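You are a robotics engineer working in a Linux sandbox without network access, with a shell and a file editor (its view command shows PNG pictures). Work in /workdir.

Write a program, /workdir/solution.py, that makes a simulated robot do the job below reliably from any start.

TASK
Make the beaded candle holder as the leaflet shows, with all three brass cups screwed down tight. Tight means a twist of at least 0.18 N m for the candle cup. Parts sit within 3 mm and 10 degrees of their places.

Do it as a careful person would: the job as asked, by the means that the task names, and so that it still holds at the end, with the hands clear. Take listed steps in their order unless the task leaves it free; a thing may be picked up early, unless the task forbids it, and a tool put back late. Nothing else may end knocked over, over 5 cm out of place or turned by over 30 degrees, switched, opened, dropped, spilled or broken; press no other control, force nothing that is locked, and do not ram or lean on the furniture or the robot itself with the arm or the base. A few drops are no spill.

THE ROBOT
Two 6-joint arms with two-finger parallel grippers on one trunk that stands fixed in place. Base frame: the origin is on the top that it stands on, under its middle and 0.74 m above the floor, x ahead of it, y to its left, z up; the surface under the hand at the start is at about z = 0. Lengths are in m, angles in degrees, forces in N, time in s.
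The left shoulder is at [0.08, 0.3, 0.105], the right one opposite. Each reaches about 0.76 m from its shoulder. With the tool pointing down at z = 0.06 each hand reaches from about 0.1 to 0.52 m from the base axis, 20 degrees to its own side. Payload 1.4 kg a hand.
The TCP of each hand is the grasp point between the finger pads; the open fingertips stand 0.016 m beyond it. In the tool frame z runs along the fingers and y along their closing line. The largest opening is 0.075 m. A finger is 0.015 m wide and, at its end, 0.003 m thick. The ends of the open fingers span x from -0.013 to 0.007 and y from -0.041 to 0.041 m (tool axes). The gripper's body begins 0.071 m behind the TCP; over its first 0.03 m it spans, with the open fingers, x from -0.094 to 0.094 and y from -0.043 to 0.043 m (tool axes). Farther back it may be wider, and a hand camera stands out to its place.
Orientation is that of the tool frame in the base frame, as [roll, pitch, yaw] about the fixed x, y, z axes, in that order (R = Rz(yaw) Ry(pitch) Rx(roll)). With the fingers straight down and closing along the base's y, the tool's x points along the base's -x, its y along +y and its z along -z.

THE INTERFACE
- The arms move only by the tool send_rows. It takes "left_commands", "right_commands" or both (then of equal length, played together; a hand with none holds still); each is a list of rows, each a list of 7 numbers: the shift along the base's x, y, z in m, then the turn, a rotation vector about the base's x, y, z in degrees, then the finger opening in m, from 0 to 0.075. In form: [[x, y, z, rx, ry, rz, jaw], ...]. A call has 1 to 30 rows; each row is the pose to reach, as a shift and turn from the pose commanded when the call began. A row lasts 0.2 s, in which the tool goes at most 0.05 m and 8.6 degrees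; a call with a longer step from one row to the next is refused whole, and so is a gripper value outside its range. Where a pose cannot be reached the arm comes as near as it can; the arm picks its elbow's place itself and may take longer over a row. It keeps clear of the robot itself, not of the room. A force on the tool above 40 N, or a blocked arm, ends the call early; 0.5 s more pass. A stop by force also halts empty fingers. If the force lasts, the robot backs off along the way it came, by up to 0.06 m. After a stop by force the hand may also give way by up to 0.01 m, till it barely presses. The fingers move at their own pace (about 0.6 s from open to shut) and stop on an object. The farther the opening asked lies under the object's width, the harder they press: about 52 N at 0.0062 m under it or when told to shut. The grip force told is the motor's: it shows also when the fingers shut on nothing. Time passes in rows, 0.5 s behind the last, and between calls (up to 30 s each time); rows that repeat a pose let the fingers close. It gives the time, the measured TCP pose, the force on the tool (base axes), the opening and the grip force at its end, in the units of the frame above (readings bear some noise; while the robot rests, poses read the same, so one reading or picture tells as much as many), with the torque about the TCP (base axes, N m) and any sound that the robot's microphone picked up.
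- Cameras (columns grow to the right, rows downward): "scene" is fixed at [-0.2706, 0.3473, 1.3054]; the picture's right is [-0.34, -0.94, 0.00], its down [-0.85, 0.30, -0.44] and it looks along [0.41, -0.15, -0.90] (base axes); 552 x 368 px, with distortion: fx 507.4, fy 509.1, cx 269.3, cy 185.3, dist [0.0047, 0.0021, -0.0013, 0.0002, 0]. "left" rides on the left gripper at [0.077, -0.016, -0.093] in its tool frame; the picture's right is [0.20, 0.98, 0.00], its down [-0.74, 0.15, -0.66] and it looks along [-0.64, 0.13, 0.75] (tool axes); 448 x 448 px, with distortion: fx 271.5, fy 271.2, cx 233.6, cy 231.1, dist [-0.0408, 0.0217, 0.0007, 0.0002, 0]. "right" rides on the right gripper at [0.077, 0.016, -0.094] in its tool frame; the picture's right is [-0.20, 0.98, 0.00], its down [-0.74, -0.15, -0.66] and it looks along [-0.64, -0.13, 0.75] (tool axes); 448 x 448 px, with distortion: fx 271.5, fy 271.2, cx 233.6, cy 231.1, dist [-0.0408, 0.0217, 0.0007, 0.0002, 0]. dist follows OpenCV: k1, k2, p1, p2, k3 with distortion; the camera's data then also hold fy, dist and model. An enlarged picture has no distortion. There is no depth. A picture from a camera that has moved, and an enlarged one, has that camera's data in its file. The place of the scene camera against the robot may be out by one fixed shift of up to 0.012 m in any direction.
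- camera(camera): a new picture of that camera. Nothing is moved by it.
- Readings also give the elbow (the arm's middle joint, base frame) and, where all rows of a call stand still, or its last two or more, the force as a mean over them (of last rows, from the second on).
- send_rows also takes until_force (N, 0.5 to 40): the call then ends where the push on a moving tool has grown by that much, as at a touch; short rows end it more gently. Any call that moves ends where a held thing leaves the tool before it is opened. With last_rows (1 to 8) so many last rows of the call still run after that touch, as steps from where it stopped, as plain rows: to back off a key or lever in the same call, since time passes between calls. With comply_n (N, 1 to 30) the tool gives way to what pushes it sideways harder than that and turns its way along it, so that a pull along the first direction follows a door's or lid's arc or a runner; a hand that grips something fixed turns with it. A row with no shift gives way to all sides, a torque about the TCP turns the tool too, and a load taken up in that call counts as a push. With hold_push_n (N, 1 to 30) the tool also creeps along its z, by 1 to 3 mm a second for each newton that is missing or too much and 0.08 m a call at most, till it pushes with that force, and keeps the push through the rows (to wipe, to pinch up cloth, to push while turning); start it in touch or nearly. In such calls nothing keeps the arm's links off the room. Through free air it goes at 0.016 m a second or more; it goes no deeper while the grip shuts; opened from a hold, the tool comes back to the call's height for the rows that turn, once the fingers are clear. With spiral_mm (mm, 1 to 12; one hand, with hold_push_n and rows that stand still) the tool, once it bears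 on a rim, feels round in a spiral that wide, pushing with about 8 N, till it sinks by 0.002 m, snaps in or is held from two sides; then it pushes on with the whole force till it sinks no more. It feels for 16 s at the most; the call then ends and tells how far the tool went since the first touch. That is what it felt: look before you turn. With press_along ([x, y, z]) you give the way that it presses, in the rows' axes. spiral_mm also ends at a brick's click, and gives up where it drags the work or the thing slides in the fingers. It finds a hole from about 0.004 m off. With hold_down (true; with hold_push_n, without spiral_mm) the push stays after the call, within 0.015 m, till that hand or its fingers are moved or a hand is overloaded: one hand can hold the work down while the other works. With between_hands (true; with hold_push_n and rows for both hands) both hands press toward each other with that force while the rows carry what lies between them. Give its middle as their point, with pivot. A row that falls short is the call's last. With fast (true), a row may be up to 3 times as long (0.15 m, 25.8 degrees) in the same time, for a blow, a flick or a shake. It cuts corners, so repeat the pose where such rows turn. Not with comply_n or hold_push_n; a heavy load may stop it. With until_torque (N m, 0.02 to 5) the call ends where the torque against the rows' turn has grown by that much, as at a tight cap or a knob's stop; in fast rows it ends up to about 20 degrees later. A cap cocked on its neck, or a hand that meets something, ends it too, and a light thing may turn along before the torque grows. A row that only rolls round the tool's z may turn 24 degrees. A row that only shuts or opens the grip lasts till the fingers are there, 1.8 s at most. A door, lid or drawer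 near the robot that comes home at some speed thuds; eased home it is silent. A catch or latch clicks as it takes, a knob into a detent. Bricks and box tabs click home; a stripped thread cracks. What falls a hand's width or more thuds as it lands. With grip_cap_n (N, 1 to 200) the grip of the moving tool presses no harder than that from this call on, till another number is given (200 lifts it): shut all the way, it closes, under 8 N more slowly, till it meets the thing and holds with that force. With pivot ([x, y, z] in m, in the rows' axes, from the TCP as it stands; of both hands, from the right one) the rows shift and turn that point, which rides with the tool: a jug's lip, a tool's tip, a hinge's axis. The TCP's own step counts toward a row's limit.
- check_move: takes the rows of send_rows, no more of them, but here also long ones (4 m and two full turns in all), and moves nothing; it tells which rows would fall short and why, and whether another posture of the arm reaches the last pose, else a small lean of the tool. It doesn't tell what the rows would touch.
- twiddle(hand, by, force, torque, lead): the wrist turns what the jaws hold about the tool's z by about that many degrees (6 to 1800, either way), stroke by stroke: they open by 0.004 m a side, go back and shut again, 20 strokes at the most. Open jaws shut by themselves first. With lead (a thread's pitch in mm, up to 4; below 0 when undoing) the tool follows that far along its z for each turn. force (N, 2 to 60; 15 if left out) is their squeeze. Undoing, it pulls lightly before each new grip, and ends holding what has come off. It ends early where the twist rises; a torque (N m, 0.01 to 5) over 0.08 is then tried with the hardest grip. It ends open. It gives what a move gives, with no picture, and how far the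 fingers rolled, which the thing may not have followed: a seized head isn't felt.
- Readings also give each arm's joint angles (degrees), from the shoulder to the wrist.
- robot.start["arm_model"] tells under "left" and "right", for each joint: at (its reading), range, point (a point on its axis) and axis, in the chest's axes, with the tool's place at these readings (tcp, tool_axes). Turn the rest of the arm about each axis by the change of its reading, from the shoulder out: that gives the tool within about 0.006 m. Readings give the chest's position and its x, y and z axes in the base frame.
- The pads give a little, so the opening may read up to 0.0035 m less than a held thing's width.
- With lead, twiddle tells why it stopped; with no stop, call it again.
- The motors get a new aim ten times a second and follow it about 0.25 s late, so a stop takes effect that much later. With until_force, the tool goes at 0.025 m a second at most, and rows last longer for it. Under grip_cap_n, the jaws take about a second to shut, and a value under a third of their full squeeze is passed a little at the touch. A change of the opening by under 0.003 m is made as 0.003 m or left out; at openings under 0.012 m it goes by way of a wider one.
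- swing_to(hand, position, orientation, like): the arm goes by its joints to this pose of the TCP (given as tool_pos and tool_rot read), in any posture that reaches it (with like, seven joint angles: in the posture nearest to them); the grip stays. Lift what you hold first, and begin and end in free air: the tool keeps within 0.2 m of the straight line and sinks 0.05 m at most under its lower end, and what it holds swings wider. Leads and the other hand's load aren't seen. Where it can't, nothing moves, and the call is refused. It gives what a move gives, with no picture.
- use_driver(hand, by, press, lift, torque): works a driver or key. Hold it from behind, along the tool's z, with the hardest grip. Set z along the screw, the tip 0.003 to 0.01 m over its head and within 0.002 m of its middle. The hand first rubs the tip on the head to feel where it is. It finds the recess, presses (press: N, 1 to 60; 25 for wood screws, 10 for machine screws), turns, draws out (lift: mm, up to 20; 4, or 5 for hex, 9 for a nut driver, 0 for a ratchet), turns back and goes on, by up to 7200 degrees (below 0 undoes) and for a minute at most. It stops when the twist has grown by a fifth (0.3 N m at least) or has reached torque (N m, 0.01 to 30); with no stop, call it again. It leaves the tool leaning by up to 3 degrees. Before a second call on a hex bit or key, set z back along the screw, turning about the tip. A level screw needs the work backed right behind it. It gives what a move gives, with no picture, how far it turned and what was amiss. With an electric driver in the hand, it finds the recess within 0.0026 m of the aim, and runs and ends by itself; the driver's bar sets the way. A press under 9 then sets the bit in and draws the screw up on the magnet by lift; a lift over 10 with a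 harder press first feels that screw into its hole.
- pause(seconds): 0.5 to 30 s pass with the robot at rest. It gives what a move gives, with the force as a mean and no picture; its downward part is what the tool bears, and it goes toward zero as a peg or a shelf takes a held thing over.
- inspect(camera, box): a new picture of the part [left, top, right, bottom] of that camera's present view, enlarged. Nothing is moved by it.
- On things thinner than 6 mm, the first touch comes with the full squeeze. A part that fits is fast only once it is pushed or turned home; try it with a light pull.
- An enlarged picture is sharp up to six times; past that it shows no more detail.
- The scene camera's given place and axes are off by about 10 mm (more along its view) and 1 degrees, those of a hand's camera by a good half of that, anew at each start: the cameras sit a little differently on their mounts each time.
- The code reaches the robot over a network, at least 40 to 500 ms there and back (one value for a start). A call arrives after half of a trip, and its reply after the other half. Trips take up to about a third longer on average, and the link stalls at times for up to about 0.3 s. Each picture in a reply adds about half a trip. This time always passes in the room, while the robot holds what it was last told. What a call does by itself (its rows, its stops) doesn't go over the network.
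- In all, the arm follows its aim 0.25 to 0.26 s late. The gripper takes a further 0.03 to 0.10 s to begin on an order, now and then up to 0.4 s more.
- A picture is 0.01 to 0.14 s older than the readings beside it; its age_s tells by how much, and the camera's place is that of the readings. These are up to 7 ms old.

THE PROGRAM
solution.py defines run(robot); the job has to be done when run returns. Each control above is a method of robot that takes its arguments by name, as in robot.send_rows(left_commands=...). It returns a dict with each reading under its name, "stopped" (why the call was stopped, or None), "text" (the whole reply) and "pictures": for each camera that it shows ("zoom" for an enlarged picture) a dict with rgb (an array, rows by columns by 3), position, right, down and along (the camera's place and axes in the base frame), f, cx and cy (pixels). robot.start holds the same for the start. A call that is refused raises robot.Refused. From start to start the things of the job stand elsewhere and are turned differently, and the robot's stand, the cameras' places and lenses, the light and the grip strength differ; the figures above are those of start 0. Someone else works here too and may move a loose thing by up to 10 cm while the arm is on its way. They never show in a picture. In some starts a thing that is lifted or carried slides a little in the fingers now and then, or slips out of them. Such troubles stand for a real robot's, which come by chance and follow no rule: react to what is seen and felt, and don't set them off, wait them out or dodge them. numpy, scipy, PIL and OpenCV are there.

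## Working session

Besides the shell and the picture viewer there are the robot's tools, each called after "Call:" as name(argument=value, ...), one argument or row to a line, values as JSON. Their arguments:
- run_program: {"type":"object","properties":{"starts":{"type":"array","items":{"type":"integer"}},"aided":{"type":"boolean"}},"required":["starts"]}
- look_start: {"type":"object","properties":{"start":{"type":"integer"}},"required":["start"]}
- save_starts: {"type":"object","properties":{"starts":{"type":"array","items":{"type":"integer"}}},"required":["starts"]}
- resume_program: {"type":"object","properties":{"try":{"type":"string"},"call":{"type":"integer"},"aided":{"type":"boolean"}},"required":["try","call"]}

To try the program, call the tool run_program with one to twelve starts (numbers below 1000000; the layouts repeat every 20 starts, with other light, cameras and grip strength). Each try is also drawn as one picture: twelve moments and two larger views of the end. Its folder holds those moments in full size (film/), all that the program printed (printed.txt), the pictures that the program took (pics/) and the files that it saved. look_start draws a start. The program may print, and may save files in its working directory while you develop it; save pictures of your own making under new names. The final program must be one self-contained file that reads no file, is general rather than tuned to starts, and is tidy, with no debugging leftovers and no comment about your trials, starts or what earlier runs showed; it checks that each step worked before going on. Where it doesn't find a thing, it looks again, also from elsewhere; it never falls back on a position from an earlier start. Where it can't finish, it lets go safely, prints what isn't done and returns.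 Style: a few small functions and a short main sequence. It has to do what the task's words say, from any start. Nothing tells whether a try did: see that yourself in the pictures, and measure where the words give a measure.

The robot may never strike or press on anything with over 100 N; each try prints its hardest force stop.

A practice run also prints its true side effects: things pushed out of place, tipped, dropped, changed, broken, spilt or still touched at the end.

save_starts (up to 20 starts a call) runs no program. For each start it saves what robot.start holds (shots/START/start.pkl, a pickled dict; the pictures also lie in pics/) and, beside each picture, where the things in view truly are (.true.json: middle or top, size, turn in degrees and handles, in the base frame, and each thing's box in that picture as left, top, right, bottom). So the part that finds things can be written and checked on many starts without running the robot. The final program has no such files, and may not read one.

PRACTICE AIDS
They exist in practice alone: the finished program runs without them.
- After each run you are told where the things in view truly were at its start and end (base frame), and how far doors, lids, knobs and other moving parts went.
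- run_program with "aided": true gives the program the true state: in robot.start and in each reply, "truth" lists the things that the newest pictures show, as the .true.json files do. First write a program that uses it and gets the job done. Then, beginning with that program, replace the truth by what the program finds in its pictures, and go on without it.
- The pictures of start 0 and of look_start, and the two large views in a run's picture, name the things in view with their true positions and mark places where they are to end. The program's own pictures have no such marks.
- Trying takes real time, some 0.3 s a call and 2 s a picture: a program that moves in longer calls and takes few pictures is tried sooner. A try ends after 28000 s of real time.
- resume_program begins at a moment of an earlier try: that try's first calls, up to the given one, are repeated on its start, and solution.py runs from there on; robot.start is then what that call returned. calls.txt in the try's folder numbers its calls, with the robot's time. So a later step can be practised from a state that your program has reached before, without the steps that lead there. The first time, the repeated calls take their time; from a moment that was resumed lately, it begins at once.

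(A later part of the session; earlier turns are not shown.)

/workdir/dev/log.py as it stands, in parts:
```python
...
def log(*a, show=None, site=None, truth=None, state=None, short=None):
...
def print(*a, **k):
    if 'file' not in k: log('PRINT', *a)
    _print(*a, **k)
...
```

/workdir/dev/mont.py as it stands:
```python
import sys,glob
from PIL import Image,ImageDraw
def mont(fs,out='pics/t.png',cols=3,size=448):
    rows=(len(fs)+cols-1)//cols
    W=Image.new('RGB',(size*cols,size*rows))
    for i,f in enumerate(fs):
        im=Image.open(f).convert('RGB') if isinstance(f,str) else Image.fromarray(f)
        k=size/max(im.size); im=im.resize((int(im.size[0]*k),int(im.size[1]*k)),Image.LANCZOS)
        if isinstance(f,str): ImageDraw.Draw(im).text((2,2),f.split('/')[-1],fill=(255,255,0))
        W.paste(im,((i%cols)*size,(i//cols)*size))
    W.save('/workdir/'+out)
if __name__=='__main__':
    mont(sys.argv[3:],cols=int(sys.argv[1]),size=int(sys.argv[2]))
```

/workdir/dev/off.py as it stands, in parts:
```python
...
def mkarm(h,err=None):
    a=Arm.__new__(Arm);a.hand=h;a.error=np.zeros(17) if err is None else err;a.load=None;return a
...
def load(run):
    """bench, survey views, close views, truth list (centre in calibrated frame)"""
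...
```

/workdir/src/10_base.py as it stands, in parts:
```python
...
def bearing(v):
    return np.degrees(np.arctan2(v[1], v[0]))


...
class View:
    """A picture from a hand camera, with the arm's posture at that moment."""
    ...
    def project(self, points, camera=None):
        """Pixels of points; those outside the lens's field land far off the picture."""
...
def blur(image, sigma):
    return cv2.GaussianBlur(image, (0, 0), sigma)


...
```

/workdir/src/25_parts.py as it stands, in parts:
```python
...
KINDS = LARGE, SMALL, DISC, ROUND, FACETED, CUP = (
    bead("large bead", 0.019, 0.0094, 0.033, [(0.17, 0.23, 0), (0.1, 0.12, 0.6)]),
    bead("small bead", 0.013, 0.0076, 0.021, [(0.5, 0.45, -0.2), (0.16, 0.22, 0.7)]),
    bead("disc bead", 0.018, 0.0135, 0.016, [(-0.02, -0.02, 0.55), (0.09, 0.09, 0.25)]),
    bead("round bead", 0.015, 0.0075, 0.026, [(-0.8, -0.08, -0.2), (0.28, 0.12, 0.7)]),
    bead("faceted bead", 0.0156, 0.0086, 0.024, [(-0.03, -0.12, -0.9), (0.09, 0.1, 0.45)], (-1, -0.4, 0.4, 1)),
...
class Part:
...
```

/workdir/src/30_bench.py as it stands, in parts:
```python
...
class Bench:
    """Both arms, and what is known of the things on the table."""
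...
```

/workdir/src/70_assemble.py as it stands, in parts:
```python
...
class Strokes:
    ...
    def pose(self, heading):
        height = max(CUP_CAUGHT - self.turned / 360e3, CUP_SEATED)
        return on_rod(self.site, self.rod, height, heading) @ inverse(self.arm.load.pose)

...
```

Call:
run_program(
  starts=[0,1,2,3],
  aided=true,
)

```text
start 0: the program ran to its end; ended at 1682 s after 842 calls; force stops 0; side effects: none; picture: runs/028_start0/film.png
truly, at the start (base frame, m): large bead middle [0.399, -0.076, 0.029], turned 160.0 degrees; small bead middle [0.143, 0.377, 0.011], turned 54.0 degrees; large bead middle [0.237, 0.54, 0.017], turned -95.0 degrees; disc bead middle [0.381, 0.068, 0.02], turned -86.0 degrees; round bead middle [0.232, 0.053, 0.025], turned -120.0 degrees; large bead middle [0.114, -0.025, 0.017], turned 179.0 degrees; round bead middle [0.153, 0.03, 0.013], turned -104.0 degrees; disc bead middle [0.267, 0.385, 0.02], turned 167.0 degrees; faceted bead middle [0.197, 0.408, 0.024], turned 139.0 degrees; small bead middle [0.199, -0.166, 0.011], turned -147.0 degrees; candle cup middle [0.157, 0.198, 0.019], turned 54.0 degrees; candle cup middle [0.395, 0.36, 0.03], turned -18.0 degrees; candle cup middle [0.139, -0.104, 0.018], turned -100.0 degrees; slate foot middle [0.305, 0.185, 0.086], turned -90.0 degrees; candle holder leaflet middle [0.565, 0.222, 0.133], turned -93.0 degrees; candle board middle [0.305, 0.185, 0.006], turned -90.0 degrees
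truly, at the end (base frame, m): large bead middle [0.312, 0.185, 0.048], turned -170.0 degrees; small bead middle [0.305, 0.094, 0.141], turned -81.0 degrees; large bead middle [0.32, 0.274, 0.048], turned -156.0 degrees; disc bead middle [0.305, 0.094, 0.099], turned -135.0 degrees; round bead middle [0.305, 0.094, 0.078], turned -94.0 degrees; large bead middle [0.306, 0.095, 0.048], turned 90.0 degrees; round bead middle [0.312, 0.185, 0.094], turned -103.0 degrees; disc bead middle [0.314, 0.185, 0.073], turned 115.0 degrees; faceted bead middle [0.305, 0.094, 0.119], turned 26.0 degrees; candle cup middle [0.306, 0.095, 0.17], turned -92.0 degrees; candle cup middle [0.321, 0.274, 0.104], turned -46.0 degrees; candle cup middle [0.313, 0.185, 0.125], turned -80.0 degrees; polish bottle middle [0.195, -0.46, 0.041], turned -90.0 degrees; care kit leaflet middle [0.414, -0.515, 0.133], turned -90.0 degrees; slate foot middle [0.313, 0.185, 0.086], turned -95.0 degrees; candle board middle [0.305, 0.184, 0.006], turned -90.0 degrees
Trouble: the candle cup is not in its place

start 1: the program ran to its end; ended at 2076 s after 1199 calls; force stops 0; side effects: none; picture: runs/028_start1/film.png
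truly, at the start (base frame, m): large bead middle [0.464, -0.117, 0.029], turned 96.0 degrees; small bead middle [0.298, 0.412, 0.023], turned -131.0 degrees; large bead middle [0.334, 0.325, 0.029], turned 81.0 degrees; disc bead middle [0.201, -0.06, 0.008], turned -71.0 degrees; round bead middle [0.209, 0.301, 0.013], turned -44.0 degrees; large bead middle [0.525, -0.112, 0.017], turned 2.0 degrees; round bead middle [0.18, -0.17, 0.013], turned 54.0 degrees; disc bead middle [0.434, 0.409, 0.02], turned 71.0 degrees; small bead middle [0.349, -0.162, 0.023], turned -117.0 degrees; candle cup middle [0.462, 0.325, 0.03], turned 100.0 degrees; candle cup middle [0.442, -0.011, 0.03], turned -155.0 degrees; candle cup middle [0.23, 0.052, 0.03], turned -38.0 degrees; slate foot middle [0.355, 0.135, 0.086], turned -90.0 degrees; candle board middle [0.355, 0.135, 0.006], turned -90.0 degrees; candle holder leaflet middle [0.617, 0.144, 0.133], turned -93.0 degrees; care kit leaflet middle [0.464, -0.565, 0.133], turned -90.0 degrees
truly, at the end (base frame, m): large bead middle [0.356, 0.133, 0.048], turned 127.0 degrees; small bead middle [0.358, 0.224, 0.075], turned -175.0 degrees; large bead middle [0.359, 0.223, 0.048], turned 56.0 degrees; disc bead middle [0.357, 0.134, 0.073], turned -94.0 degrees; round bead middle [0.356, 0.134, 0.094], turned -59.0 degrees; large bead middle [0.356, 0.045, 0.048], turned 13.0 degrees; round bead middle [0.354, 0.044, 0.078], turned 103.0 degrees; disc bead middle [0.354, 0.044, 0.099], turned 2.0 degrees; faceted bead middle [0.354, 0.044, 0.119], turned -131.0 degrees; small bead middle [0.354, 0.044, 0.141], turned -94.0 degrees; candle cup middle [0.358, 0.224, 0.104], turned 73.0 degrees; candle cup middle [0.355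, 0.044, 0.17], turned 147.0 degrees; candle cup middle [0.357, 0.134, 0.125], turned -88.0 degrees; polish bottle middle [0.245, -0.51, 0.041], turned -90.0 degrees; care kit leaflet middle [0.464, -0.565, 0.133], turned -90.0 degrees; slate foot middle [0.357, 0.134, 0.086], turned -91.0 degrees
Trouble: the large bead is not where it was
Trouble: the disc bead does not go onto the rod
Trouble: the disc bead does not go onto the rod
Trouble: the disc bead does not go onto the rod

start 2: the program crashed; ended at 589 s after 381 calls; force stops 0; side effects: none; picture: runs/028_start2/film.png
truly, at the start (base frame, m): large bead middle [0.479, -0.146, 0.029], turned 124.0 degrees; small bead middle [0.193, 0.332, 0.011], turned -54.0 degrees; large bead middle [0.435, 0.379, 0.029], turned 66.0 degrees; round bead middle [0.23, 0.258, 0.025], turned 125.0 degrees; round bead middle [0.208, 0.007, 0.013], turned 17.0 degrees; disc bead middle [0.169, 0.232, 0.008], turned -23.0 degrees; faceted bead middle [0.32, 0.492, 0.014], turned -117.0 degrees; small bead middle [0.301, -0.207, 0.011], turned 39.0 degrees; candle cup middle [0.242, -0.067, 0.03], turned -53.0 degrees; candle cup middle [0.208, 0.157, 0.018], turned 151.0 degrees; candle cup middle [0.403, -0.138, 0.03], turned -99.0 degrees; slate foot middle [0.355, 0.135, 0.086], turned -90.0 degrees; candle board middle [0.355, 0.135, 0.006], turned -90.0 degrees; candle holder leaflet middle [0.617, 0.137, 0.133], turned -93.0 degrees; polish bottle middle [0.245, -0.51, 0.041], turned -90.0 degrees; care kit leaflet middle [0.464, -0.565, 0.133], turned -90.0 degrees
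truly, at the end (base frame, m): large bead middle [0.355, 0.044, 0.049], turned 158.0 degrees; small bead middle [0.354, 0.225, 0.076], turned -122.0 degrees; large bead middle [0.354, 0.225, 0.049], turned 43.0 degrees; disc bead middle [0.354, 0.135, 0.073], turned 145.0 degrees; round bead middle [0.23, 0.258, 0.025], turned 125.0 degrees; large bead middle [0.355, 0.136, 0.049], turned -106.0 degrees; round bead middle [0.208, 0.007, 0.013], turned 17.0 degrees; disc bead middle [0.169, 0.232, 0.008], turned -23.0 degrees; faceted bead middle [0.32, 0.492, 0.014], turned -117.0 degrees; small bead middle [0.301, -0.207, 0.011], turned 39.0 degrees; candle cup middle [0.242, -0.067, 0.03], turned -53.0 degrees; candle cup middle [0.208, 0.157, 0.018], turned 151.0 degrees; candle cup middle [0.403, -0.138, 0.03], turned -99.0 degrees; polish bottle middle [0.245, -0.51, 0.041], turned -90.0 degrees; oil vial middle [0.145, -0.545, 0.034], turned -90.0 degrees; care kit leaflet middle [0.464, -0.565, 0.133], turned -90.0 degrees
Trouble: the large bead cannot be grasped
Trouble: the round bead looks different from each side
Traceback (most recent call last):
  File "solution.py", line 1709, in run
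    _run(_R)
    ~~~~^^^^
  File "solution.py", line 1618, in run
    add_part(bench, kind, rod)
    ~~~~~~~~^^^^^^^^^^^^^^^^^^
  File "solution.py", line 1605, in add_part
    attempt(bench, kind, rod, after_trouble=count > 0)
    ~~~~~~~^^^^^^^^^^^^^^^^^^^^^^^^^^^^^^^^^^^^^^^^^^^
  File "solution.py", line 1586, in attempt
    list_parts(bench, look_round(bench))
                      ~~~~~~~~~~^^^^^^^
  File "solution.py", line 1093, in look_round
    site = fit_site(bench, facing, MIDDLE)
  File "solution.py", line 1072, in fit_site
    marks = [found for sight in sights for found in site_marks(bench, sight, moved(values), reach)]
                                                    ~~~~~~~~~~^^^^^^^^^^^^^^^^^^^^^^^^^^^^^^^^^^^^
  File "solution.py", line 1055, in site_marks
    found.append(sight.marks(part.kind, seen, 0.6 * reach / sight.scale(seen)).within(mask))
                 ~~~~~~~~~~~^^^^^^^^^^^^^^^^^^^^^^^^^^^^^^^^^^^^^^^^^^^^^^^^^^
  File "solution.py", line 715, in marks
    strength = self.strength(pixels, normals, offsets)
  File "solution.py", line 708, in strength
    return crossing(profile(self.tensor, pixels, normals, offsets), normals)
                    ~~~~~~~^^^^^^^^^^^^^^^^^^^^^^^^^^^^^^^^^^^^^^^
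  File "solution.py", line 377, in profile
    return sample(image, pixels[:, None] + normals[:, None] * np.atleast_2d(offsets)[..., None])
  File "solution.py", line 173, in sample
    grid = np.asarray(pixels, np.float32).reshape(len(pixels), -1, 2)
ValueError: cannot reshape array of size 0 into shape (0,newaxis,2)

start 3: the program crashed; ended at 658 s after 423 calls; force stops 0; side effects: none; picture: runs/028_start3/film.png
truly, at the start (base frame, m): large bead middle [0.426, -0.048, 0.029], turned -41.0 degrees; small bead middle [0.204, 0.262, 0.011], turned -14.0 degrees; large bead middle [0.436, 0.362, 0.029], turned 100.0 degrees; disc bead middle [0.245, 0.042, 0.02], turned -95.0 degrees; round bead middle [0.294, 0.425, 0.025], turned 91.0 degrees; large bead middle [0.462, -0.118, 0.029], turned -77.0 degrees; round bead middle [0.137, -0.135, 0.013], turned 41.0 degrees; faceted bead middle [0.275, 0.16, 0.024], turned -139.0 degrees; small bead middle [0.263, 0.1, 0.023], turned -17.0 degrees; candle cup middle [0.206, 0.133, 0.018], turned 90.0 degrees; candle cup middle [0.189, -0.084, 0.018], turned 166.0 degrees; candle cup middle [0.463, 0.231, 0.03], turned -7.0 degrees; slate foot middle [0.355, 0.135, 0.086], turned -90.0 degrees; candle board middle [0.355, 0.135, 0.006], turned -90.0 degrees; candle holder leaflet middle [0.614, 0.125, 0.133], turned -90.0 degrees; polish bottle middle [0.245, -0.51, 0.041], turned -90.0 degrees
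truly, at the end (base frame, m): large bead middle [0.356, 0.135, 0.049], turned 5.0 degrees; small bead middle [0.204, 0.262, 0.011], turned -14.0 degrees; large bead middle [0.355, 0.225, 0.049], turned 76.0 degrees; disc bead middle [0.259, 0.093, 0.02], turned -86.0 degrees; round bead middle [0.294, 0.425, 0.025], turned 91.0 degrees; large bead middle [0.355, 0.045, 0.049], turned -55.0 degrees; round bead middle [0.137, -0.135, 0.013], turned 41.0 degrees; disc bead middle [0.24, 0.428, 0.02], turned -34.0 degrees; faceted bead middle [0.275, 0.16, 0.024], turned -139.0 degrees; small bead middle [0.355, 0.225, 0.076], turned 44.0 degrees; candle cup middle [0.206, 0.133, 0.018], turned 90.0 degrees; candle cup middle [0.189, -0.084, 0.018], turned 166.0 degrees; candle cup middle [0.463, 0.231, 0.03], turned -7.0 degrees; polish bottle middle [0.245, -0.51, 0.041], turned -90.0 degrees; care kit leaflet middle [0.464, -0.565, 0.133], turned -90.0 degrees; slate foot middle [0.355, 0.135, 0.086], turned -90.0 degrees
Trouble: the large bead does not go onto the rod
Trouble: the disc bead does not go onto the rod
Traceback (most recent call last):
  File "solution.py", line 1709, in run
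    _run(_R)
    ~~~~^^^^
  File "solution.py", line 1618, in run
    add_part(bench, kind, rod)
    ~~~~~~~~^^^^^^^^^^^^^^^^^^
  File "solution.py", line 1605, in add_part
    attempt(bench, kind, rod, after_trouble=count > 0)
    ~~~~~~~^^^^^^^^^^^^^^^^^^^^^^^^^^^^^^^^^^^^^^^^^^^
  File "solution.py", line 1586, in attempt
    list_parts(bench, look_round(bench))
                      ~~~~~~~~~~^^^^^^^
  File "solution.py", line 1093, in look_round
    site = fit_site(bench, facing, MIDDLE)
  File "solution.py", line 1072, in fit_site
    marks = [found for sight in sights for found in site_marks(bench, sight, moved(values), reach)]
                                                    ~~~~~~~~~~^^^^^^^^^^^^^^^^^^^^^^^^^^^^^^^^^^^^
  File "solution.py", line 1055, in site_marks
    found.append(sight.marks(part.kind, seen, 0.6 * reach / sight.scale(seen)).within(mask))
                 ~~~~~~~~~~~^^^^^^^^^^^^^^^^^^^^^^^^^^^^^^^^^^^^^^^^^^^^^^^^^^
  File "solution.py", line 715, in marks
    strength = self.strength(pixels, normals, offsets)
  File "solution.py", line 708, in strength
    return crossing(profile(self.tensor, pixels, normals, offsets), normals)
                    ~~~~~~~^^^^^^^^^^^^^^^^^^^^^^^^^^^^^^^^^^^^^^^
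  File "solution.py", line 377, in profile
    return sample(image, pixels[:, None] + normals[:, None] * np.atleast_2d(offsets)[..., None])
  File "solution.py", line 173, in sample
    grid = np.asarray(pixels, np.float32).reshape(len(pixels), -1, 2)
ValueError: cannot reshape array of size 0 into shape (0,newaxis,2)
```

```bash
cd /workdir; python dev/sum.py 028
```

```text
028_start0 cal 25 6 3895 0.37 
  68 lar0: L25 a0,0/0 h1.8 | lar1: L25 a0,0/0 h0.6 | lar2: R35 a1,0/0 h0.8 | sma0: L35 a-1,0/1 h0.4 | dis1: L25 a1,-1/1 h1.1 | rou2: R25 a0,0/0 h-0.4 | rou1: L25 a-1,0/0 h0.0 | dis2: L20 a0,-1/1 h3.3 | fac2: L25 a0,-2/1 h0.4 | sma2: L21 stand L24 a-2,0/0 h-1.2 
  387 cup0: L25 a-1,-1/2 f2±2 stop@1452 t[8 10 13 15 25 32 33] h-0.0 
  491 cup1: L25 a-2,-1/2 f4±2 stop@1461 t[13 20 12 19 19 28 27 39] t[36 20 37 65] <<618 the candle cup is not in its place>> h-1.2 stop@9 f1±4 t[29 55 48] h-1.2 
  698 cup2: L24 stand L35 a-2,1/1 f2±4 stop@1452 t[11 17 16 19 30 31 36 52] h-1.4 
  END 842 calls 1681.70 s
028_start1 cal 25 6 3379 0.26 
  68 lar0: L25 a0,-1/0 h1.5 | lar1: <<102 the large bead is not where it was>> R31 a1,-1/0 h1.3 | lar2: R30 a-1,-0/0 h1.0 | sma0: L25 a-1,-2/1 h-0.4 | dis1: L25 a2,-2/1 <<276 the disc bead does not go onto the rod>> stand L25 a2,0/1 a2,-3/2 <<377 the disc bead does not go onto the rod>> stand L30 a1,-2/2 <<471 the disc bead does not go onto the rod>> stand R30 a4,2/1 a2,3/1 a0,-1/2 h3.5 | rou2: L30 a2,-1/179 a3,-5/179 a0,-1/179 h0.8 | rou1: L11 stand L25 a0,-1/0 h0.7 | dis2: L30 a0,-1/1 h2.1 | fac2: L24 a1,-3/0 a2,-2/1 h0.7 | sma2: R24 a0,-1/0 h0.4 
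  811 cup0: L25 a0,-2/1 a2,-2/2 a-2,-1/1 f5±2 stop@1443 t[28 21 27 30 34 39] h-0.2 
  954 cup1: L25 a-2,1/3 f3±4 stop@1506 t[16 18 27 29 38 44] h-0.2 
  1068 cup2: L30 a-1,1/2 f4±4 stop@1440 t[11 11 17 22 14 21 24 26] t[24 32 50 55] h-0.3 
  END 1199 calls 2075.80 s
028_start2 cal 25 6 3568 0.29 
  68 lar0: L25 a0,0/0 h1.3 | lar1: L20 a0,0/0 h0.7 | lar2: <<126 the large bead cannot be grasped>> R25 a0,1/0 a3,2/0 a-1,-1/1 h-0.1 | sma0: L20 a-1,-1/0 h0.8 | dis1: L15 a0,0/1 h1.4 | rou2: <<332 the round bead looks different from each side>>
028_start3 cal 25 6 3611 0.27 
  68 lar0: L25 a0,-1/0 h1.6 | lar1: R30 a1,0/0 a1,2/1 <<145 the large bead does not go onto the rod>> stand L25 a0,0/0 h0.5 | lar2: R25 a2,1/0 a3,3/1 a0,-0/0 h-0.1 | sma0: L25 a0,-1/0 h0.3 | dis1: R25 a2,2/2 <<368 the disc bead does not go onto the rod>> stand
```

```bash
cd /workdir && for d in runs/02[3-8]*; do echo $d $(stat -c %y $d/solution.py | cut -c12-19) $(stat -c %y $d/film.png | cut -c12-19) $(ls $d/pics | grep -c png); done; stat -c '%y %n' src/*.py dev/sum.py dev/resume.txt | cut -c12-19,36-; ls -l --time-style=full-iso runs/028_start0/ | awk '{print substr($7,1,8), $9}' | sort | sed -n '1,5p;$p'; nproc; uptime
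```

```text
runs/023_start6 09:04:06 00:00:00 121
runs/024_start6 09:16:02 00:00:00 1
runs/025_start6 09:28:49 00:00:00 169
runs/026_start6 10:33:59 00:00:00 168
runs/027_start6 11:22:52 00:00:00 10
runs/028_start0 11:50:04 00:00:00 184
runs/028_start1 11:50:09 00:00:00 341
runs/028_start2 11:50:09 00:00:00 143
runs/028_start3 11:50:10 00:00:00 157
09:28:26 src/10_base.py
11:22:27 src/20_calib.py
09:25:06 src/25_parts.py
11:22:27 src/30_bench.py
11:22:27 src/35_find.py
11:22:27 src/40_survey.py
09:28:26 src/50_plan.py
09:28:26 src/60_handle.py
10:33:37 src/70_assemble.py
10:33:37 src/80_main.py
11:49:48 dev/sum.py
11:22:27 dev/resume.txt
 
00:00:00 calls.txt
00:00:00 film.png
11:50:04 solution.py
11:52:09 state_68.pkl
12:43:11 film
2
 12:55:52 up  5:32,  0 users,  load average: 0.01, 0.02, 0.00
```

```bash
cd /workdir && for r in 025_start6 028_start1 028_start0; do echo $r; ls -l --time-style=full-iso runs/$r/state_* | awk '{print substr($7,1,8), $9}' | sed 's/runs.*state_//; s/.pkl//' | sort | while read t n; do echo -n "$t #$n $(awk -v n=$n '$1==n{print $2}' runs/$r/calls.txt)s | "; done; echo; done; ls -l --time-style=full-iso runs/028_start0/{fit,site}_0[2-4]*.jpg | awk '{print substr($7,1,8), $9}' | sed 's/runs.*\///' | sort | head -40 | tr '\n' ' '
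```

```text
025_start6
09:30:44 #68 104.1s | 09:32:05 #100 166.1s | 09:35:01 #193 327.1s | 09:36:18 #228 387.0s | 09:37:16 #260 435.6s | 09:38:16 #289 482.6s | 09:39:24 #321 531.0s | 09:40:11 #349 570.9s | 09:41:20 #382 621.6s | 09:42:16 #411 667.8s | 09:43:25 #440 709.7s | 09:58:24 #554 999.3s | 
028_start1
11:52:07 #68 97.3s | 11:53:06 #98 154.1s | 11:55:56 #191 304.6s | 11:57:02 #223 353.6s | 11:57:48 #251 392.3s | 12:06:07 #602 889.4s | 12:07:48 #665 974.8s | 12:08:53 #708 1039.3s | 12:09:37 #737 1078.2s | 12:11:18 #780 1136.6s | 12:12:23 #811 1181.1s | 12:25:50 #954 1493.4s | 12:38:53 #1068 1775.1s | 
028_start0
11:52:09 #68 104.0s | 11:53:14 #94 159.1s | 11:54:16 #125 209.2s | 11:55:27 #159 265.9s | 11:56:49 #194 324.9s | 11:57:44 #223 367.9s | 11:58:57 #254 421.1s | 12:00:04 #286 473.6s | 12:01:00 #312 517.9s | 12:01:51 #341 565.2s | 12:03:03 #387 638.8s | 12:13:17 #491 908.6s | 12:27:48 #698 1341.2s | 
11:57:11 fit_0206.jpg 11:57:18 fit_0209.jpg 11:57:18 site_0209.jpg 11:57:25 site_0213.jpg 11:57:27 fit_0214.jpg 11:57:32 fit_0216.jpg 11:57:43 site_0222.jpg 11:57:44 fit_0223.jpg 11:57:56 fit_0228.jpg 11:58:10 fit_0235.jpg 11:58:16 fit_0238.jpg 11:58:16 site_0238.jpg 11:58:23 site_0242.jpg 11:58:24 fit_0243.jpg 11:58:32 fit_0247.jpg 11:58:56 site_0253.jpg 11:58:57 fit_0254.jpg 11:59:09 fit_0259.jpg 11:59:32 fit_0267.jpg 11:59:38 fit_0270.jpg 11:59:38 site_0270.jpg 11:59:45 site_0274.jpg 11:59:46 fit_0275.jpg 11:59:53 fit_0279.jpg 12:00:04 fit_0286.jpg 12:00:04 site_0285.jpg 12:00:10 fit_0289.jpg 12:00:24 fit_0296.jpg 12:00:30 fit_0299.jpg 12:00:31 site_0299.jpg 12:00:35 site_0302.jpg 12:00:36 fit_0303.jpg 12:00:43 fit_0305.jpg 12:00:59 site_0311.jpg 12:01:00 fit_0312.jpg 12:01:06 fit_0315.jpg 12:01:17 fit_0324.jpg 12:01:25 fit_0327.jpg 12:01:25 site_0327.jpg 12:01:30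 site_0330.jpg 
```

```bash
cd /workdir && awk '$1>=251 && $1<=276 || $1>=545 && $1<=665' runs/028_start1/log.txt | grep -v "lower" | cut -c1-150
```

```text
251   find small bead [1.0 0.7 -0.4] 0.14 0.81
251 SEEN small bead 0 [1.0 0.7 -0.4]
251 STEP disc bead 1
254   find disc bead [2.8 5.6 4.0] 0.33 0.89
254 pick disc bead left [426.8 415.6 20.1] 3.93 25.14 0.10
262   load [-0.5 -0.5 12.6] [-0.5 -0.5 0.0] 0.87 0.81 0.0350
265   load [-0.8 -0.1 12.3] [-0.3 0.4 -0.3] 0.50 0.87 0.0350
265   site [1.5 -1.1 1.7] [-0.1 -0.1 0.2] 441 306 0.48
268   site [1.2 -1.1 1.7] [0.0 0.0 0.4] 826 502 0.51
269   load [-0.8 -0.3 12.4] [0.0 -0.2 0.1] 0.16 0.89 0.0350
269   aligned [0.3 -0.5 1.4] TRUE [2.0 -2.0 6.0] 1 25.00
271   load [-1.0 0.2 12.4] [-0.2 0.5 -0.1] 31.31 0.84 0.0350
271   bottom [0.1 0.8 -2.5] TRUE [5.0 -3.0 -4.0] 32 29.00
273   load [-0.5 -0.3 12.0] [0.5 -0.4 -0.4] 15.18 0.68 0.0350
276   load [-1.9 0.2 14.0] [-1.4 0.4 1.9] 12.60 0.82 0.0350
276 PRINT Trouble: the disc bead does not go onto the rod
545   find disc bead [-1.0 0.9 4.3] 0.42 0.88
545 pick disc bead right [194.6 -56.2 8.1] 4.34 29.59 14.39
551   load [-1.2 0.5 12.9] [-1.2 0.5 0.3] 0.83 0.82 0.0343
554   load [-0.5 0.6 12.4] [0.7 0.1 -0.5] 0.38 0.85 0.0343
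554   site [0.7 1.1 1.8] [-0.2 0.6 0.1] 375 249 0.45
557   site [0.3 0.7 2.2] [-0.4 0.6 -0.1] 655 433 0.52
558   load [-0.8 0.2 12.4] [-0.3 -0.4 0.1] 0.36 0.82 0.0343
562   aligned [0.8 0.6 1.7] TRUE [4.0 2.0 6.0] 1 -61.00
564   load [-0.6 0.4 12.7] [0.2 0.1 0.3] 6.87 0.80 0.0343
564   bottom [1.1 1.1 -0.0] TRUE [4.0 3.0 -1.0] 4 -61.00
566   load [-0.6 0.3 12.8] [-0.0 -0.1 0.1] 0.43 0.81 0.0343
569   load [-0.6 -0.0 12.5] [0.1 -0.3 -0.4] 0.0581 0.81 0.0343
569   site [0.6 0.1 2.4] [-0.2 0.1 -0.3] 281 220 0.34
573   site [-0.1 0.7 2.1] [-0.5 0.5 0.1] 546 203 0.83
574   load [-0.9 0.1 12.8] [-0.3 0.1 0.4] 0.26 0.81 0.0343
575   aligned [-0.2 -0.2 -0.4] TRUE [2.0 3.0 5.0] 1 -41.00
577   load [-1.2 -0.0 12.7] [-0.3 -0.1 -0.1] 8.87 0.77 0.0343
577   bottom [2.0 3.4 -0.2] TRUE [3.0 6.0 -1.0] 8 -40.00
579   load [-1.0 0.2 13.0] [0.2 0.2 0.3] 0.47 0.75 0.0343
582   load [-0.9 0.7 13.1] [0.1 0.5 0.0] 0.75 0.75 0.0343
582   site [0.2 1.6 2.3] [0.2 -0.3 -0.2] 387 239 0.56
586   site [0.5 1.3 2.0] [0.1 -0.2 -0.2] 777 399 0.67
587   load [-0.8 0.8 13.0] [0.1 0.1 -0.0] 0.55 0.70 0.0343
591   aligned [0.6 0.2 -0.3] TRUE [0.0 -1.0 5.0] 2 -100.00
594   load [-0.6 0.9 12.7] [0.2 0.1 -0.3] 0.0061 0.74 0.0343
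594   bottom [-1.5 -0.2 -7.3] TRUE [0.0 -1.0 -8.0] 3 -100.00
594   slide 42.73 42.73
601   site [1.4 1.5 0.6] [-0.1 0.3 0.7] 345 186 0.66
602   find disc bead [-1.8 -1.7 3.5] 0.52 0.74
602 SEEN disc bead 1 [-1.8 -1.7 3.5]
602 STEP round bead 2
608   find round bead [2.8 -0.1 4.8] 0.59 0.88
608 pick round bead left [178.8 -168.1 13.1] 4.71 30.23 14.62
617   load [-0.3 1.1 8.3] [-0.3 1.1 -0.3] 0.30 0.89 0.0275
620   load [-0.4 0.1 8.9] [-0.1 -1.0 0.6] 0.65 0.92 0.0275
620   site [1.5 -0.3 2.4] [0.3 0.1 0.3] 227 178 0.39
624   site [1.2 -0.2 2.7] [0.6 0.6 0.5] 370 272 0.47
625   load [0.0 0.4 8.3] [0.4 0.2 -0.6] 0.34 0.92 0.0275
627   aligned [-0.1 0.3 0.2] TRUE [2.0 -1.0 6.0] 179 104.00
629   load [-0.0 0.4 8.5] [-0.0 0.0 0.2] 0.23 0.92 0.0275
629   bottom [-0.7 -0.4 -1.7] TRUE [1.0 -2.0 -1.0] 179 104.00
631   load [-0.3 0.2 8.6] [-0.2 -0.1 0.1] 0.13 0.92 0.0275
634   load [-0.2 0.3 8.5] [0.0 0.0 -0.0] 0.57 0.92 0.0275
634   site [0.5 -1.5 2.7] [0.3 0.0 0.0] 240 195 0.35
637   site [1.4 -1.4 2.0] [0.7 0.8 0.6] 376 183 0.72
638   load [-0.3 0.3 8.4] [-0.1 0.0 -0.1] 0.50 0.92 0.0275
639   aligned [-0.4 -0.2 0.8] TRUE [3.0 -5.0 7.0] 179 104.00
641   load [-0.1 0.5 8.6] [0.2 0.2 0.2] 0.33 0.91 0.0275
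641   bottom [1.2 -1.3 -0.4] TRUE [3.0 -4.0 -0.0] 179 104.00
643   load [-0.2 0.8 8.2] [-0.1 0.3 -0.5] 0.0757 0.92 0.0275
646   load [-0.2 0.5 8.4] [0.0 -0.3 0.3] 0.45 0.88 0.0275
646   site [0.8 -1.0 2.7] [0.4 0.1 0.1] 247 198 0.39
650   site [1.5 -0.9 2.3] [0.7 0.6 0.6] 405 244 0.53
651   load [-0.5 0.3 8.2] [-0.4 -0.2 -0.2] 0.55 0.92 0.0275
655   aligned [0.2 -0.8 -0.1] TRUE [0.0 -1.0 5.0] 179 104.00
657   load [-0.2 0.2 8.4] [0.3 -0.1 0.2] 0.0753 0.92 0.0275
657   bottom [-2.3 1.7 -11.1] TRUE [-1.0 -1.0 -11.0] 178 104.00
657   slide 73.67 84.20
664   site [1.1 -0.3 1.8] [0.2 -0.0 -0.3] 241 190 0.41
665   find round bead [-1.4 0.4 0.8] 0.60 0.77
665 SEEN round bead 2 [-1.4 0.4 0.8]
665 STEP round bead 1
```

```bash
cd /workdir && awk '$1>=100 && $1<=145 || $1>=335 && $1<=368' runs/028_start3/log.txt | cut -c1-150; echo;  awk '$1>=122 && $1<=126 || $1>=315 && $1<=335' runs/028_start2/log.txt | cut -c1-150
```

```text
102   find large bead [-3.1 -2.7 5.1] 0.31 0.88
107   find large bead [-0.6 1.6 2.3] 0.44 0.88
107 pick large bead right [422.3 -47.1 28.6] 2.28 29.65 4.60
110   lower [0.5 1.5 -0.9] [-1.6 -0.8 0.1] 
113   load [-0.8 0.8 4.5] [-0.8 0.8 -2.5] 0.18 0.85 0.0353
117   load [-0.8 0.7 5.0] [0.0 -0.1 0.5] 3.68 0.87 0.0353
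117   site [1.1 -0.8 1.8] [0.0 -0.0 -0.3] 211 181 0.28
121   site [0.0 -0.8 2.2] [-0.0 0.4 -0.1] 400 156 0.89
122   load [-0.5 1.0 4.7] [0.2 0.3 -0.3] 0.29 0.88 0.0353
124   aligned [-0.5 -0.1 1.1] TRUE [1.0 0.0 7.5] 0 -16.00
125   lower [0.3 -0.3 6.1] [-1.4 -2.1 1.3] 
126   load [-0.8 1.2 4.7] [-0.2 0.2 -0.0] 0.23 0.89 0.0357
126   bottom [-0.1 0.0 -2.7] TRUE [1.0 0.0 -2.5] 1 -15.00
128   load [-1.0 0.7 4.7] [-0.2 -0.4 0.0] 0.21 0.88 0.0357
131   load [-0.7 0.9 4.9] [0.2 0.2 0.1] 0.20 0.88 0.0357
131   site [-0.4 0.1 1.8] [0.0 0.0 -0.1] 214 178 0.22
135   site [-1.3 -0.4 2.3] [-0.3 0.4 -0.4] 399 272 0.51
136   load [-0.4 0.9 6.2] [0.4 0.0 1.3] 0.54 0.88 0.0357
138   aligned [-0.4 0.2 -0.0] TRUE [1.0 2.0 7.5] 1 -16.00
139   lower [-0.3 -0.6 5.6] [0.2 -1.0 1.5] 
140   load [-0.6 0.8 5.2] [-0.2 -0.1 -1.1] 0.18 0.87 0.0357
140   bottom [0.5 1.2 -2.3] TRUE [0.0 1.0 -1.5] 1 -16.00
142   load [-0.8 1.1 4.9] [-0.2 0.2 -0.3] 0.21 0.88 0.0357
145   load [-1.2 0.4 5.2] [-0.4 -0.7 0.3] 3.44 0.89 0.0353
145 PRINT Trouble: the large bead does not go onto the rod
336   site [1.9 -1.2 0.7] [-0.2 0.0 0.0] 295 195 0.49
337   find small bead [0.7 -0.1 0.3] 0.29 0.83
337 SEEN small bead 0 [0.7 -0.1 0.3]
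337 STEP disc bead 1
342   find disc bead [-0.4 -0.2 4.2] 0.53 0.90
342 pick disc bead right [239.6 41.8 20.1] 4.07 24.62 0.65
348   lower [0.7 -0.6 -0.1] [0.0 0.2 1.2] 
351   load [-1.9 0.8 14.1] [-1.9 0.8 1.5] 0.77 0.85 0.0347
354   load [-1.5 1.1 13.1] [0.4 0.3 -1.0] 0.24 0.86 0.0347
354   site [0.4 0.1 1.6] [-0.1 0.5 0.0] 387 296 0.39
358   site [-0.4 -0.4 2.5] [-0.2 0.5 -0.1] 767 517 0.47
359   load [-1.3 0.7 12.9] [0.2 -0.3 -0.3] 4.17 0.84 0.0347
361   aligned [-0.0 0.4 0.7] TRUE [2.0 2.0 7.0] 2 -102.00
362   lower [0.3 1.7 6.0] [0.4 -0.1 0.4] 
363   load [0.0 1.5 11.6] [1.4 0.8 -1.2] 13.28 0.66 0.0339
363   bottom [-1.9 -0.4 -2.3] TRUE [3.0 4.0 -4.0] 24 -96.00
365   load [-2.8 0.1 15.6] [-2.8 -1.4 3.9] 12.07 0.83 0.0339
368   load [-5.1 -0.9 20.3] [-2.3 -1.1 4.7] 0.91 0.79 0.0333
368 PRINT Trouble: the disc bead does not go onto the rod

125   site [0.7 -0.8 2.0] [0.0 -0.2 0.3] 253 228 0.22
126   find large bead [-0.4 1.2 0.7] 0.37 0.78
126 SEEN large bead 1 [-0.4 1.2 0.7]
126 STEP large bead 2
126 PRINT Trouble: the large bead cannot be grasped
318   site [0.8 -0.3 1.9] [-0.3 -0.2 -0.1] 404 297 0.42
319   find disc bead [-1.6 0.9 1.4] 0.33 0.75
319 SEEN disc bead 1 [-1.6 0.9 1.4]
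319 STEP round bead 2
322   find round bead [1.2 -1.4 2.4] 0.24 0.90
327   find round bead [-1.4 3.2 2.7] 0.41 0.91
332   find round bead [2.1 -2.8 2.2] 0.27 0.90
332 PRINT Trouble: the round bead looks different from each side
```

```bash
cd /workdir && cat > dev/t27.py <<'EOF'
import sys,glob,re,pickle,numpy as np
from collections import defaultdict
R=defaultdict(list)
vec=lambda s:np.array([float(x) for x in s.split()])
for d in sorted(sum((glob.glob(f'/workdir/runs/{a}*') for a in sys.argv[1:]),[])):
    st=pickle.load(open(sorted(glob.glob(d+'/state_*.pkl'))[0],'rb'))[0];foot=st['foot'][:2,3]
    row=[]
    for l in open(d+'/log.txt'):
        w=l.split()
        if len(w)<2: continue
        if w[1]=='STEP': kind=w[3] if w[2]=='candle' else w[2];rod=int(w[-1]);n=0
        if w[1]=='pick': hand=w[4];n=0
        if w[1] in('aligned','SEEN'):
            o=foot+[0,.09-.09*rod]-[.06,.3 if hand=='left' else -.3];o/=np.linalg.norm(o);M=np.array([o,[-o[1],o[0]]])
            V=[vec(x) for x in re.findall(r'\[(.*?)\]',l)]
        if w[1]=='aligned' and len(V)>1:
            n+=1
            if n==1: e=V[1]-V[0]-[0,0,6];e[:2]=M@e[:2];R[kind,'al'].append(e);row.append(f'{kind[:3]}{hand[0]}{rod}:{e[0]:.1f},{e[1]:.1f},{e[2]:.1f}')
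        if w[1]=='SEEN': e=V[0];e[:2]=M@e[:2];R[kind,'seen'].append(e)
    print(d[-10:],*row)
for k in sorted(R,key=lambda k:k[::-1]): print(k,len(R[k]),np.mean(R[k],0).round(1),np.std(R[k],0).round(1))
EOF
python dev/t27.py 025 026 027 028
```

```text
025_start6 larl0:0.2,-0.3,-1.3 larl1:0.5,0.1,-0.6 larr2:-1.4,0.3,0.2 smal0:-0.4,-1.3,0.4 disl1:1.7,-0.1,-0.4 roul2:0.6,-0.1,-1.1 roul1:0.3,-0.1,0.0 disl2:1.5,0.1,-1.1 facl2:0.8,0.4,-0.6 smal2:-1.0,-0.5,-0.8 cupl0:0.1,-1.1,-0.7 cupl1:-1.5,-1.1,1.5
026_start6 cupl1:-1.0,0.3,1.6
027_start6 cupl2:-0.7,0.9,0.8
028_start0 larl0:0.5,0.4,-1.2 larl1:-0.2,0.1,-0.3 larr2:0.2,-0.1,-0.6 smal0:-0.8,0.2,-0.5 disl1:1.1,-0.4,-0.5 rour2:-0.3,-0.1,1.3 roul1:-0.8,-0.7,0.4 disl2:0.8,-0.2,0.2 facl2:1.2,-1.2,0.0 smal2:-1.3,-1.4,0.0 cupl0:-1.1,-1.0,0.5 cupl1:-1.8,-1.5,1.3 cupl2:-1.7,-0.9,1.7
028_start1 larl0:0.4,-0.5,-0.6 larr1:-0.8,-1.3,-0.6 larr2:-0.5,0.5,1.3 smal0:-0.6,-1.8,0.9 disl1:2.2,-0.5,-1.4 disl1:2.0,0.5,-0.9 disl1:1.9,0.0,-0.7 disr1:2.9,-1.9,-1.7 roul2:2.4,0.4,-0.2 roul1:0.3,-0.6,-0.6 disl2:1.0,-0.7,-0.4 facl2:2.0,-1.1,-1.1 smar2:-0.5,-0.5,0.2 cupl0:0.8,-1.6,0.3 cupl1:-1.4,-0.7,0.4 cupl2:-2.1,-0.3,1.1
028_start2 larl0:-0.2,0.1,-0.1 larl1:-0.1,-0.3,-0.4 larr2:0.6,-0.0,0.9 smal0:-1.1,-0.8,-0.7 disl1:0.5,0.2,0.1
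028_start3 larl0:0.4,-0.6,-1.4 larr1:0.9,-1.2,0.4 larl1:0.1,0.2,0.0 larr2:2.2,-1.0,0.1 smal0:0.1,-0.5,-0.3 disr1:2.4,-0.8,0.3
('cup', 'al') 10 [-1.1 -0.7  0.8] [0.9 0.7 0.7]
('disc', 'al') 11 [ 1.6 -0.3 -0.6] [0.7 0.6 0.6]
('faceted', 'al') 3 [ 1.4 -0.6 -0.6] [0.5 0.7 0.4]
('large', 'al') 16 [ 0.2 -0.2 -0.3] [0.8 0.5 0.7]
('round', 'al') 6 [ 0.4 -0.2 -0. ] [1.  0.4 0.8]
('small', 'al') 8 [-0.7 -0.8 -0.1] [0.4 0.6 0.5]
('cup', 'seen') 10 [ 1.1  0.4 -0.4] [0.9 0.7 0.7]
('disc', 'seen') 7 [-1.4  0.2  2.2] [0.7 0.5 0.9]
('faceted', 'seen') 3 [-0.1  0.1  0.9] [1.  0.5 0.5]
('large', 'seen') 15 [-0.7  0.3  0.9] [0.9 0.4 0.6]
('round', 'seen') 6 [-0.6  0.2  0.3] [0.5 0.4 0.5]
('small', 'seen') 8 [ 0.9  0.6 -0. ] [0.6 0.7 0.6]
```

```bash
cd /workdir && python dev/mont.py 4 336 runs/028_start1/fit_0269.jpg runs/028_start1/fit_0271.jpg runs/028_start1/fit_0558.jpg runs/028_start1/fit_0602.jpg runs/028_start3/fit_0122.jpg runs/028_start3/fit_0126.jpg runs/028_start3/site_0117.jpg runs/028_start3/site_0121.jpg; python - <<'EOF'
import json
for t in json.load(open('/workdir/shots/0/pics/000_scene.true.json'))['things'][:15]: print(t['name'],t.get('size'))
EOF
```

```text
large bead [0.038, 0.036, 0.033]
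small bead [0.026, 0.024, 0.021]
large bead [0.038, 0.036, 0.033]
disc bead [0.036, 0.034, 0.016]
round bead [0.03, 0.029, 0.026]
large bead [0.038, 0.036, 0.033]
round bead [0.03, 0.029, 0.026]
disc bead [0.036, 0.034, 0.016]
faceted bead [0.03, 0.029, 0.024]
small bead [0.026, 0.024, 0.021]
candle cup [0.043, 0.043, 0.036]
candle cup [0.043, 0.043, 0.036]
candle cup [0.043, 0.043, 0.036]
slate foot [0.26, 0.075, 0.149]
candle holder leaflet [0.42, 0.193, 0.265]
```

View /workdir/pics/t.png

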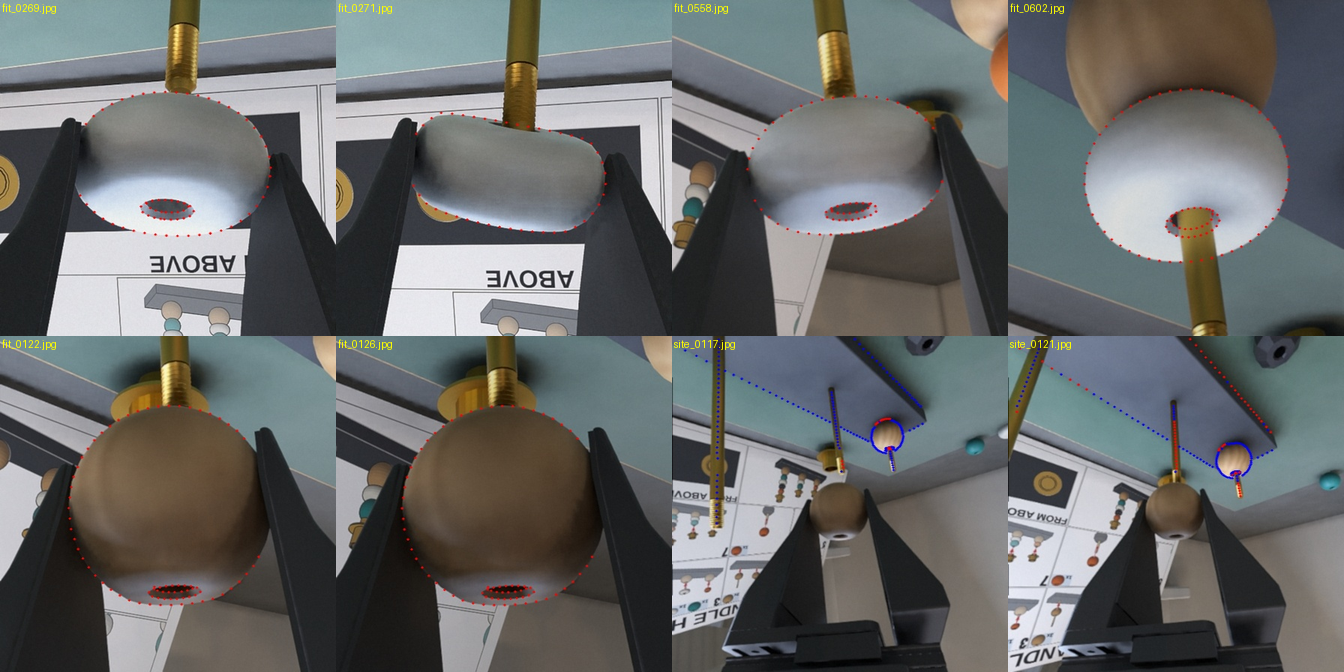

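```bash
cd /workdir && cat > dev/t28.py <<'EOF'
exec(open('/workdir/dev/off.py').read())
import os
for run in ('028_start1','028_start3','028_start0'):
    J=sorted(glob.glob(f'runs/{run}/pics/*.json'),key=lambda f:int(os.path.basename(f).split('_')[0]));out=[]
    for a,b in zip(J,J[1:]):
        if 'zoom' in b and ('left' in a or 'right' in a):
            A,B=json.load(open(a)),json.load(open(b))
            if np.abs(np.array(A['position'])-B['position']).max()>2e-4: continue
            w=cv2.imread(a[:-4]+'png',0).astype('f4');z=cv2.imread(b[:-4]+'png',0).astype('f4')
            u,v=np.meshgrid(np.arange(z.shape[1]),np.arange(z.shape[0]))
            Rb=np.column_stack([B['right'],B['down'],B['along']]);Ra=np.column_stack([A['right'],A['down'],A['along']])
            d=np.dstack([(u-B['cx'])/B['f'],(v-B['cy'])/B.get('fy',B['f']),np.ones(u.shape)])@Rb.T@Ra
            V=View.__new__(View);V.focal=np.array([A['f'],A['fy']]);V.middle=np.array([A['cx'],A['cy']]);V.dist=np.array(A['dist'])
            p=V.project(d,np.eye(4)).astype('f4');W=cv2.remap(w,p[...,0],p[...,1],cv2.INTER_CUBIC)
            k=B['f']/A['f'];M=np.eye(2,3,dtype='f4');c=np.array(z.shape[::-1])/2
            try: cc,M=cv2.findTransformECC(blur(z,k*.7),W,M,cv2.MOTION_AFFINE,(3,60,1e-6),None,1)
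            except Exception: continue
            out.append([*(M@[*c,1]-c)/k,(M[0,0]-1)*100,(M[1,1]-1)*100,k])
            if len(out)==12: break
    print(run,len(out),np.median(out,0),np.std(out,0))
print(A,B)
EOF
python dev/t28.py
cat >> dev/off.py <<'EOF'
def state(run,n):
    d,_=pickle.load(open(f'/workdir/runs/{run}/state_{n}.pkl','rb'));b=Bench.__new__(Bench);b.__dict__.update(d);K={k.name:k for k in KINDS}
    b.arms=[mkarm(e['hand'],e['error']) for e in d['arms']];b.stacks=[[K[k] for k in s] for s in d['stacks']];b.loose=[Part(K[p['kind']],p['pose']) for p in d['loose']];b.tried=[]
    return b
EOF
python - <<'EOF'
exec(open('/workdir/dev/off.py').read())
b=state('028_start2',126)
for p in b.loose: print(p.kind.name,p.pose[:3,3])
print(b.leaflet[:3,3],bearing(b.leaflet[:3,0]),b.board[:3,3])
EOF
grep -n "foot \|pick large" runs/028_start2/log.txt
```

```text
028_start1 12 [-0.2644 -0.2071 -0.1092  0.0302  3.9492] [0.0469 0.109  1.0352 0.8091 0.8875]
028_start3 12 [-0.2803 -0.2782 -0.0703 -0.0326  3.4262] [0.0266 0.0732 0.6175 0.4677 0.6997]
028_start0 12 [-0.2782 -0.2911 -0.0667 -0.0224  3.9494] [0.041  0.0422 0.3477 0.2838 0.8454]
{'position': [0.1644, 0.2419, 0.1921], 'right': [0.296, 0.9534, -0.0584], 'down': [0.2861, -0.0302, 0.9577], 'along': [0.9113, -0.3002, -0.2818], 'f': 271.5, 'cx': 233.6, 'cy': 231.1, 'fy': 271.2, 'dist': [-0.0408, 0.0217, 0.0007, 0.0002, 0], 'model': 'radial', 'age_s': 0.046} {'position': [0.1644, 0.2419, 0.1921], 'right': [0.2961, 0.9534, -0.0584], 'down': [0.2862, -0.0302, 0.9577], 'along': [0.9113, -0.3002, -0.2818], 'f': 991.1, 'cx': 196.7, 'cy': 290.8, 'age_s': 0.033}
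round bead [0.208 0.01  0.013]
round bead [0.23  0.262 0.025]
candle cup [ 0.402 -0.132  0.03 ]
candle cup [ 0.24  -0.064  0.03 ]
candle cup [0.204 0.162 0.018]
small bead [0.188  0.334  0.0105]
small bead [ 0.298  -0.204   0.0105]
faceted bead [0.31  0.494 0.012]
disc bead [0.168 0.234 0.008]
large bead [ 0.488  -0.142   0.0165]
disc bead [ 0.22  -0.154  0.008]
[0.524 0.154 0.   ] -2.0 [0.3538 0.1396 0.    ]
4:71 pick large bead left [433.2 385.6 28.6] 3.85 25.40 3.10
24:101 pick large bead left [430.2 19.8 28.6] 4.39 20.40 27.44
43:174   foot [354.3 139.9 0.0] 0.64 [356.0 138.0 0.6]
45:174   foot [354.2 139.6 0.0] 0.60
53:189 pick large bead right [481.2 -139.9 28.6] 2.66 24.79 3.32
131:381   foot [354.2 139.6 0.0] 0.60 [356.0 138.0 0.6]
```

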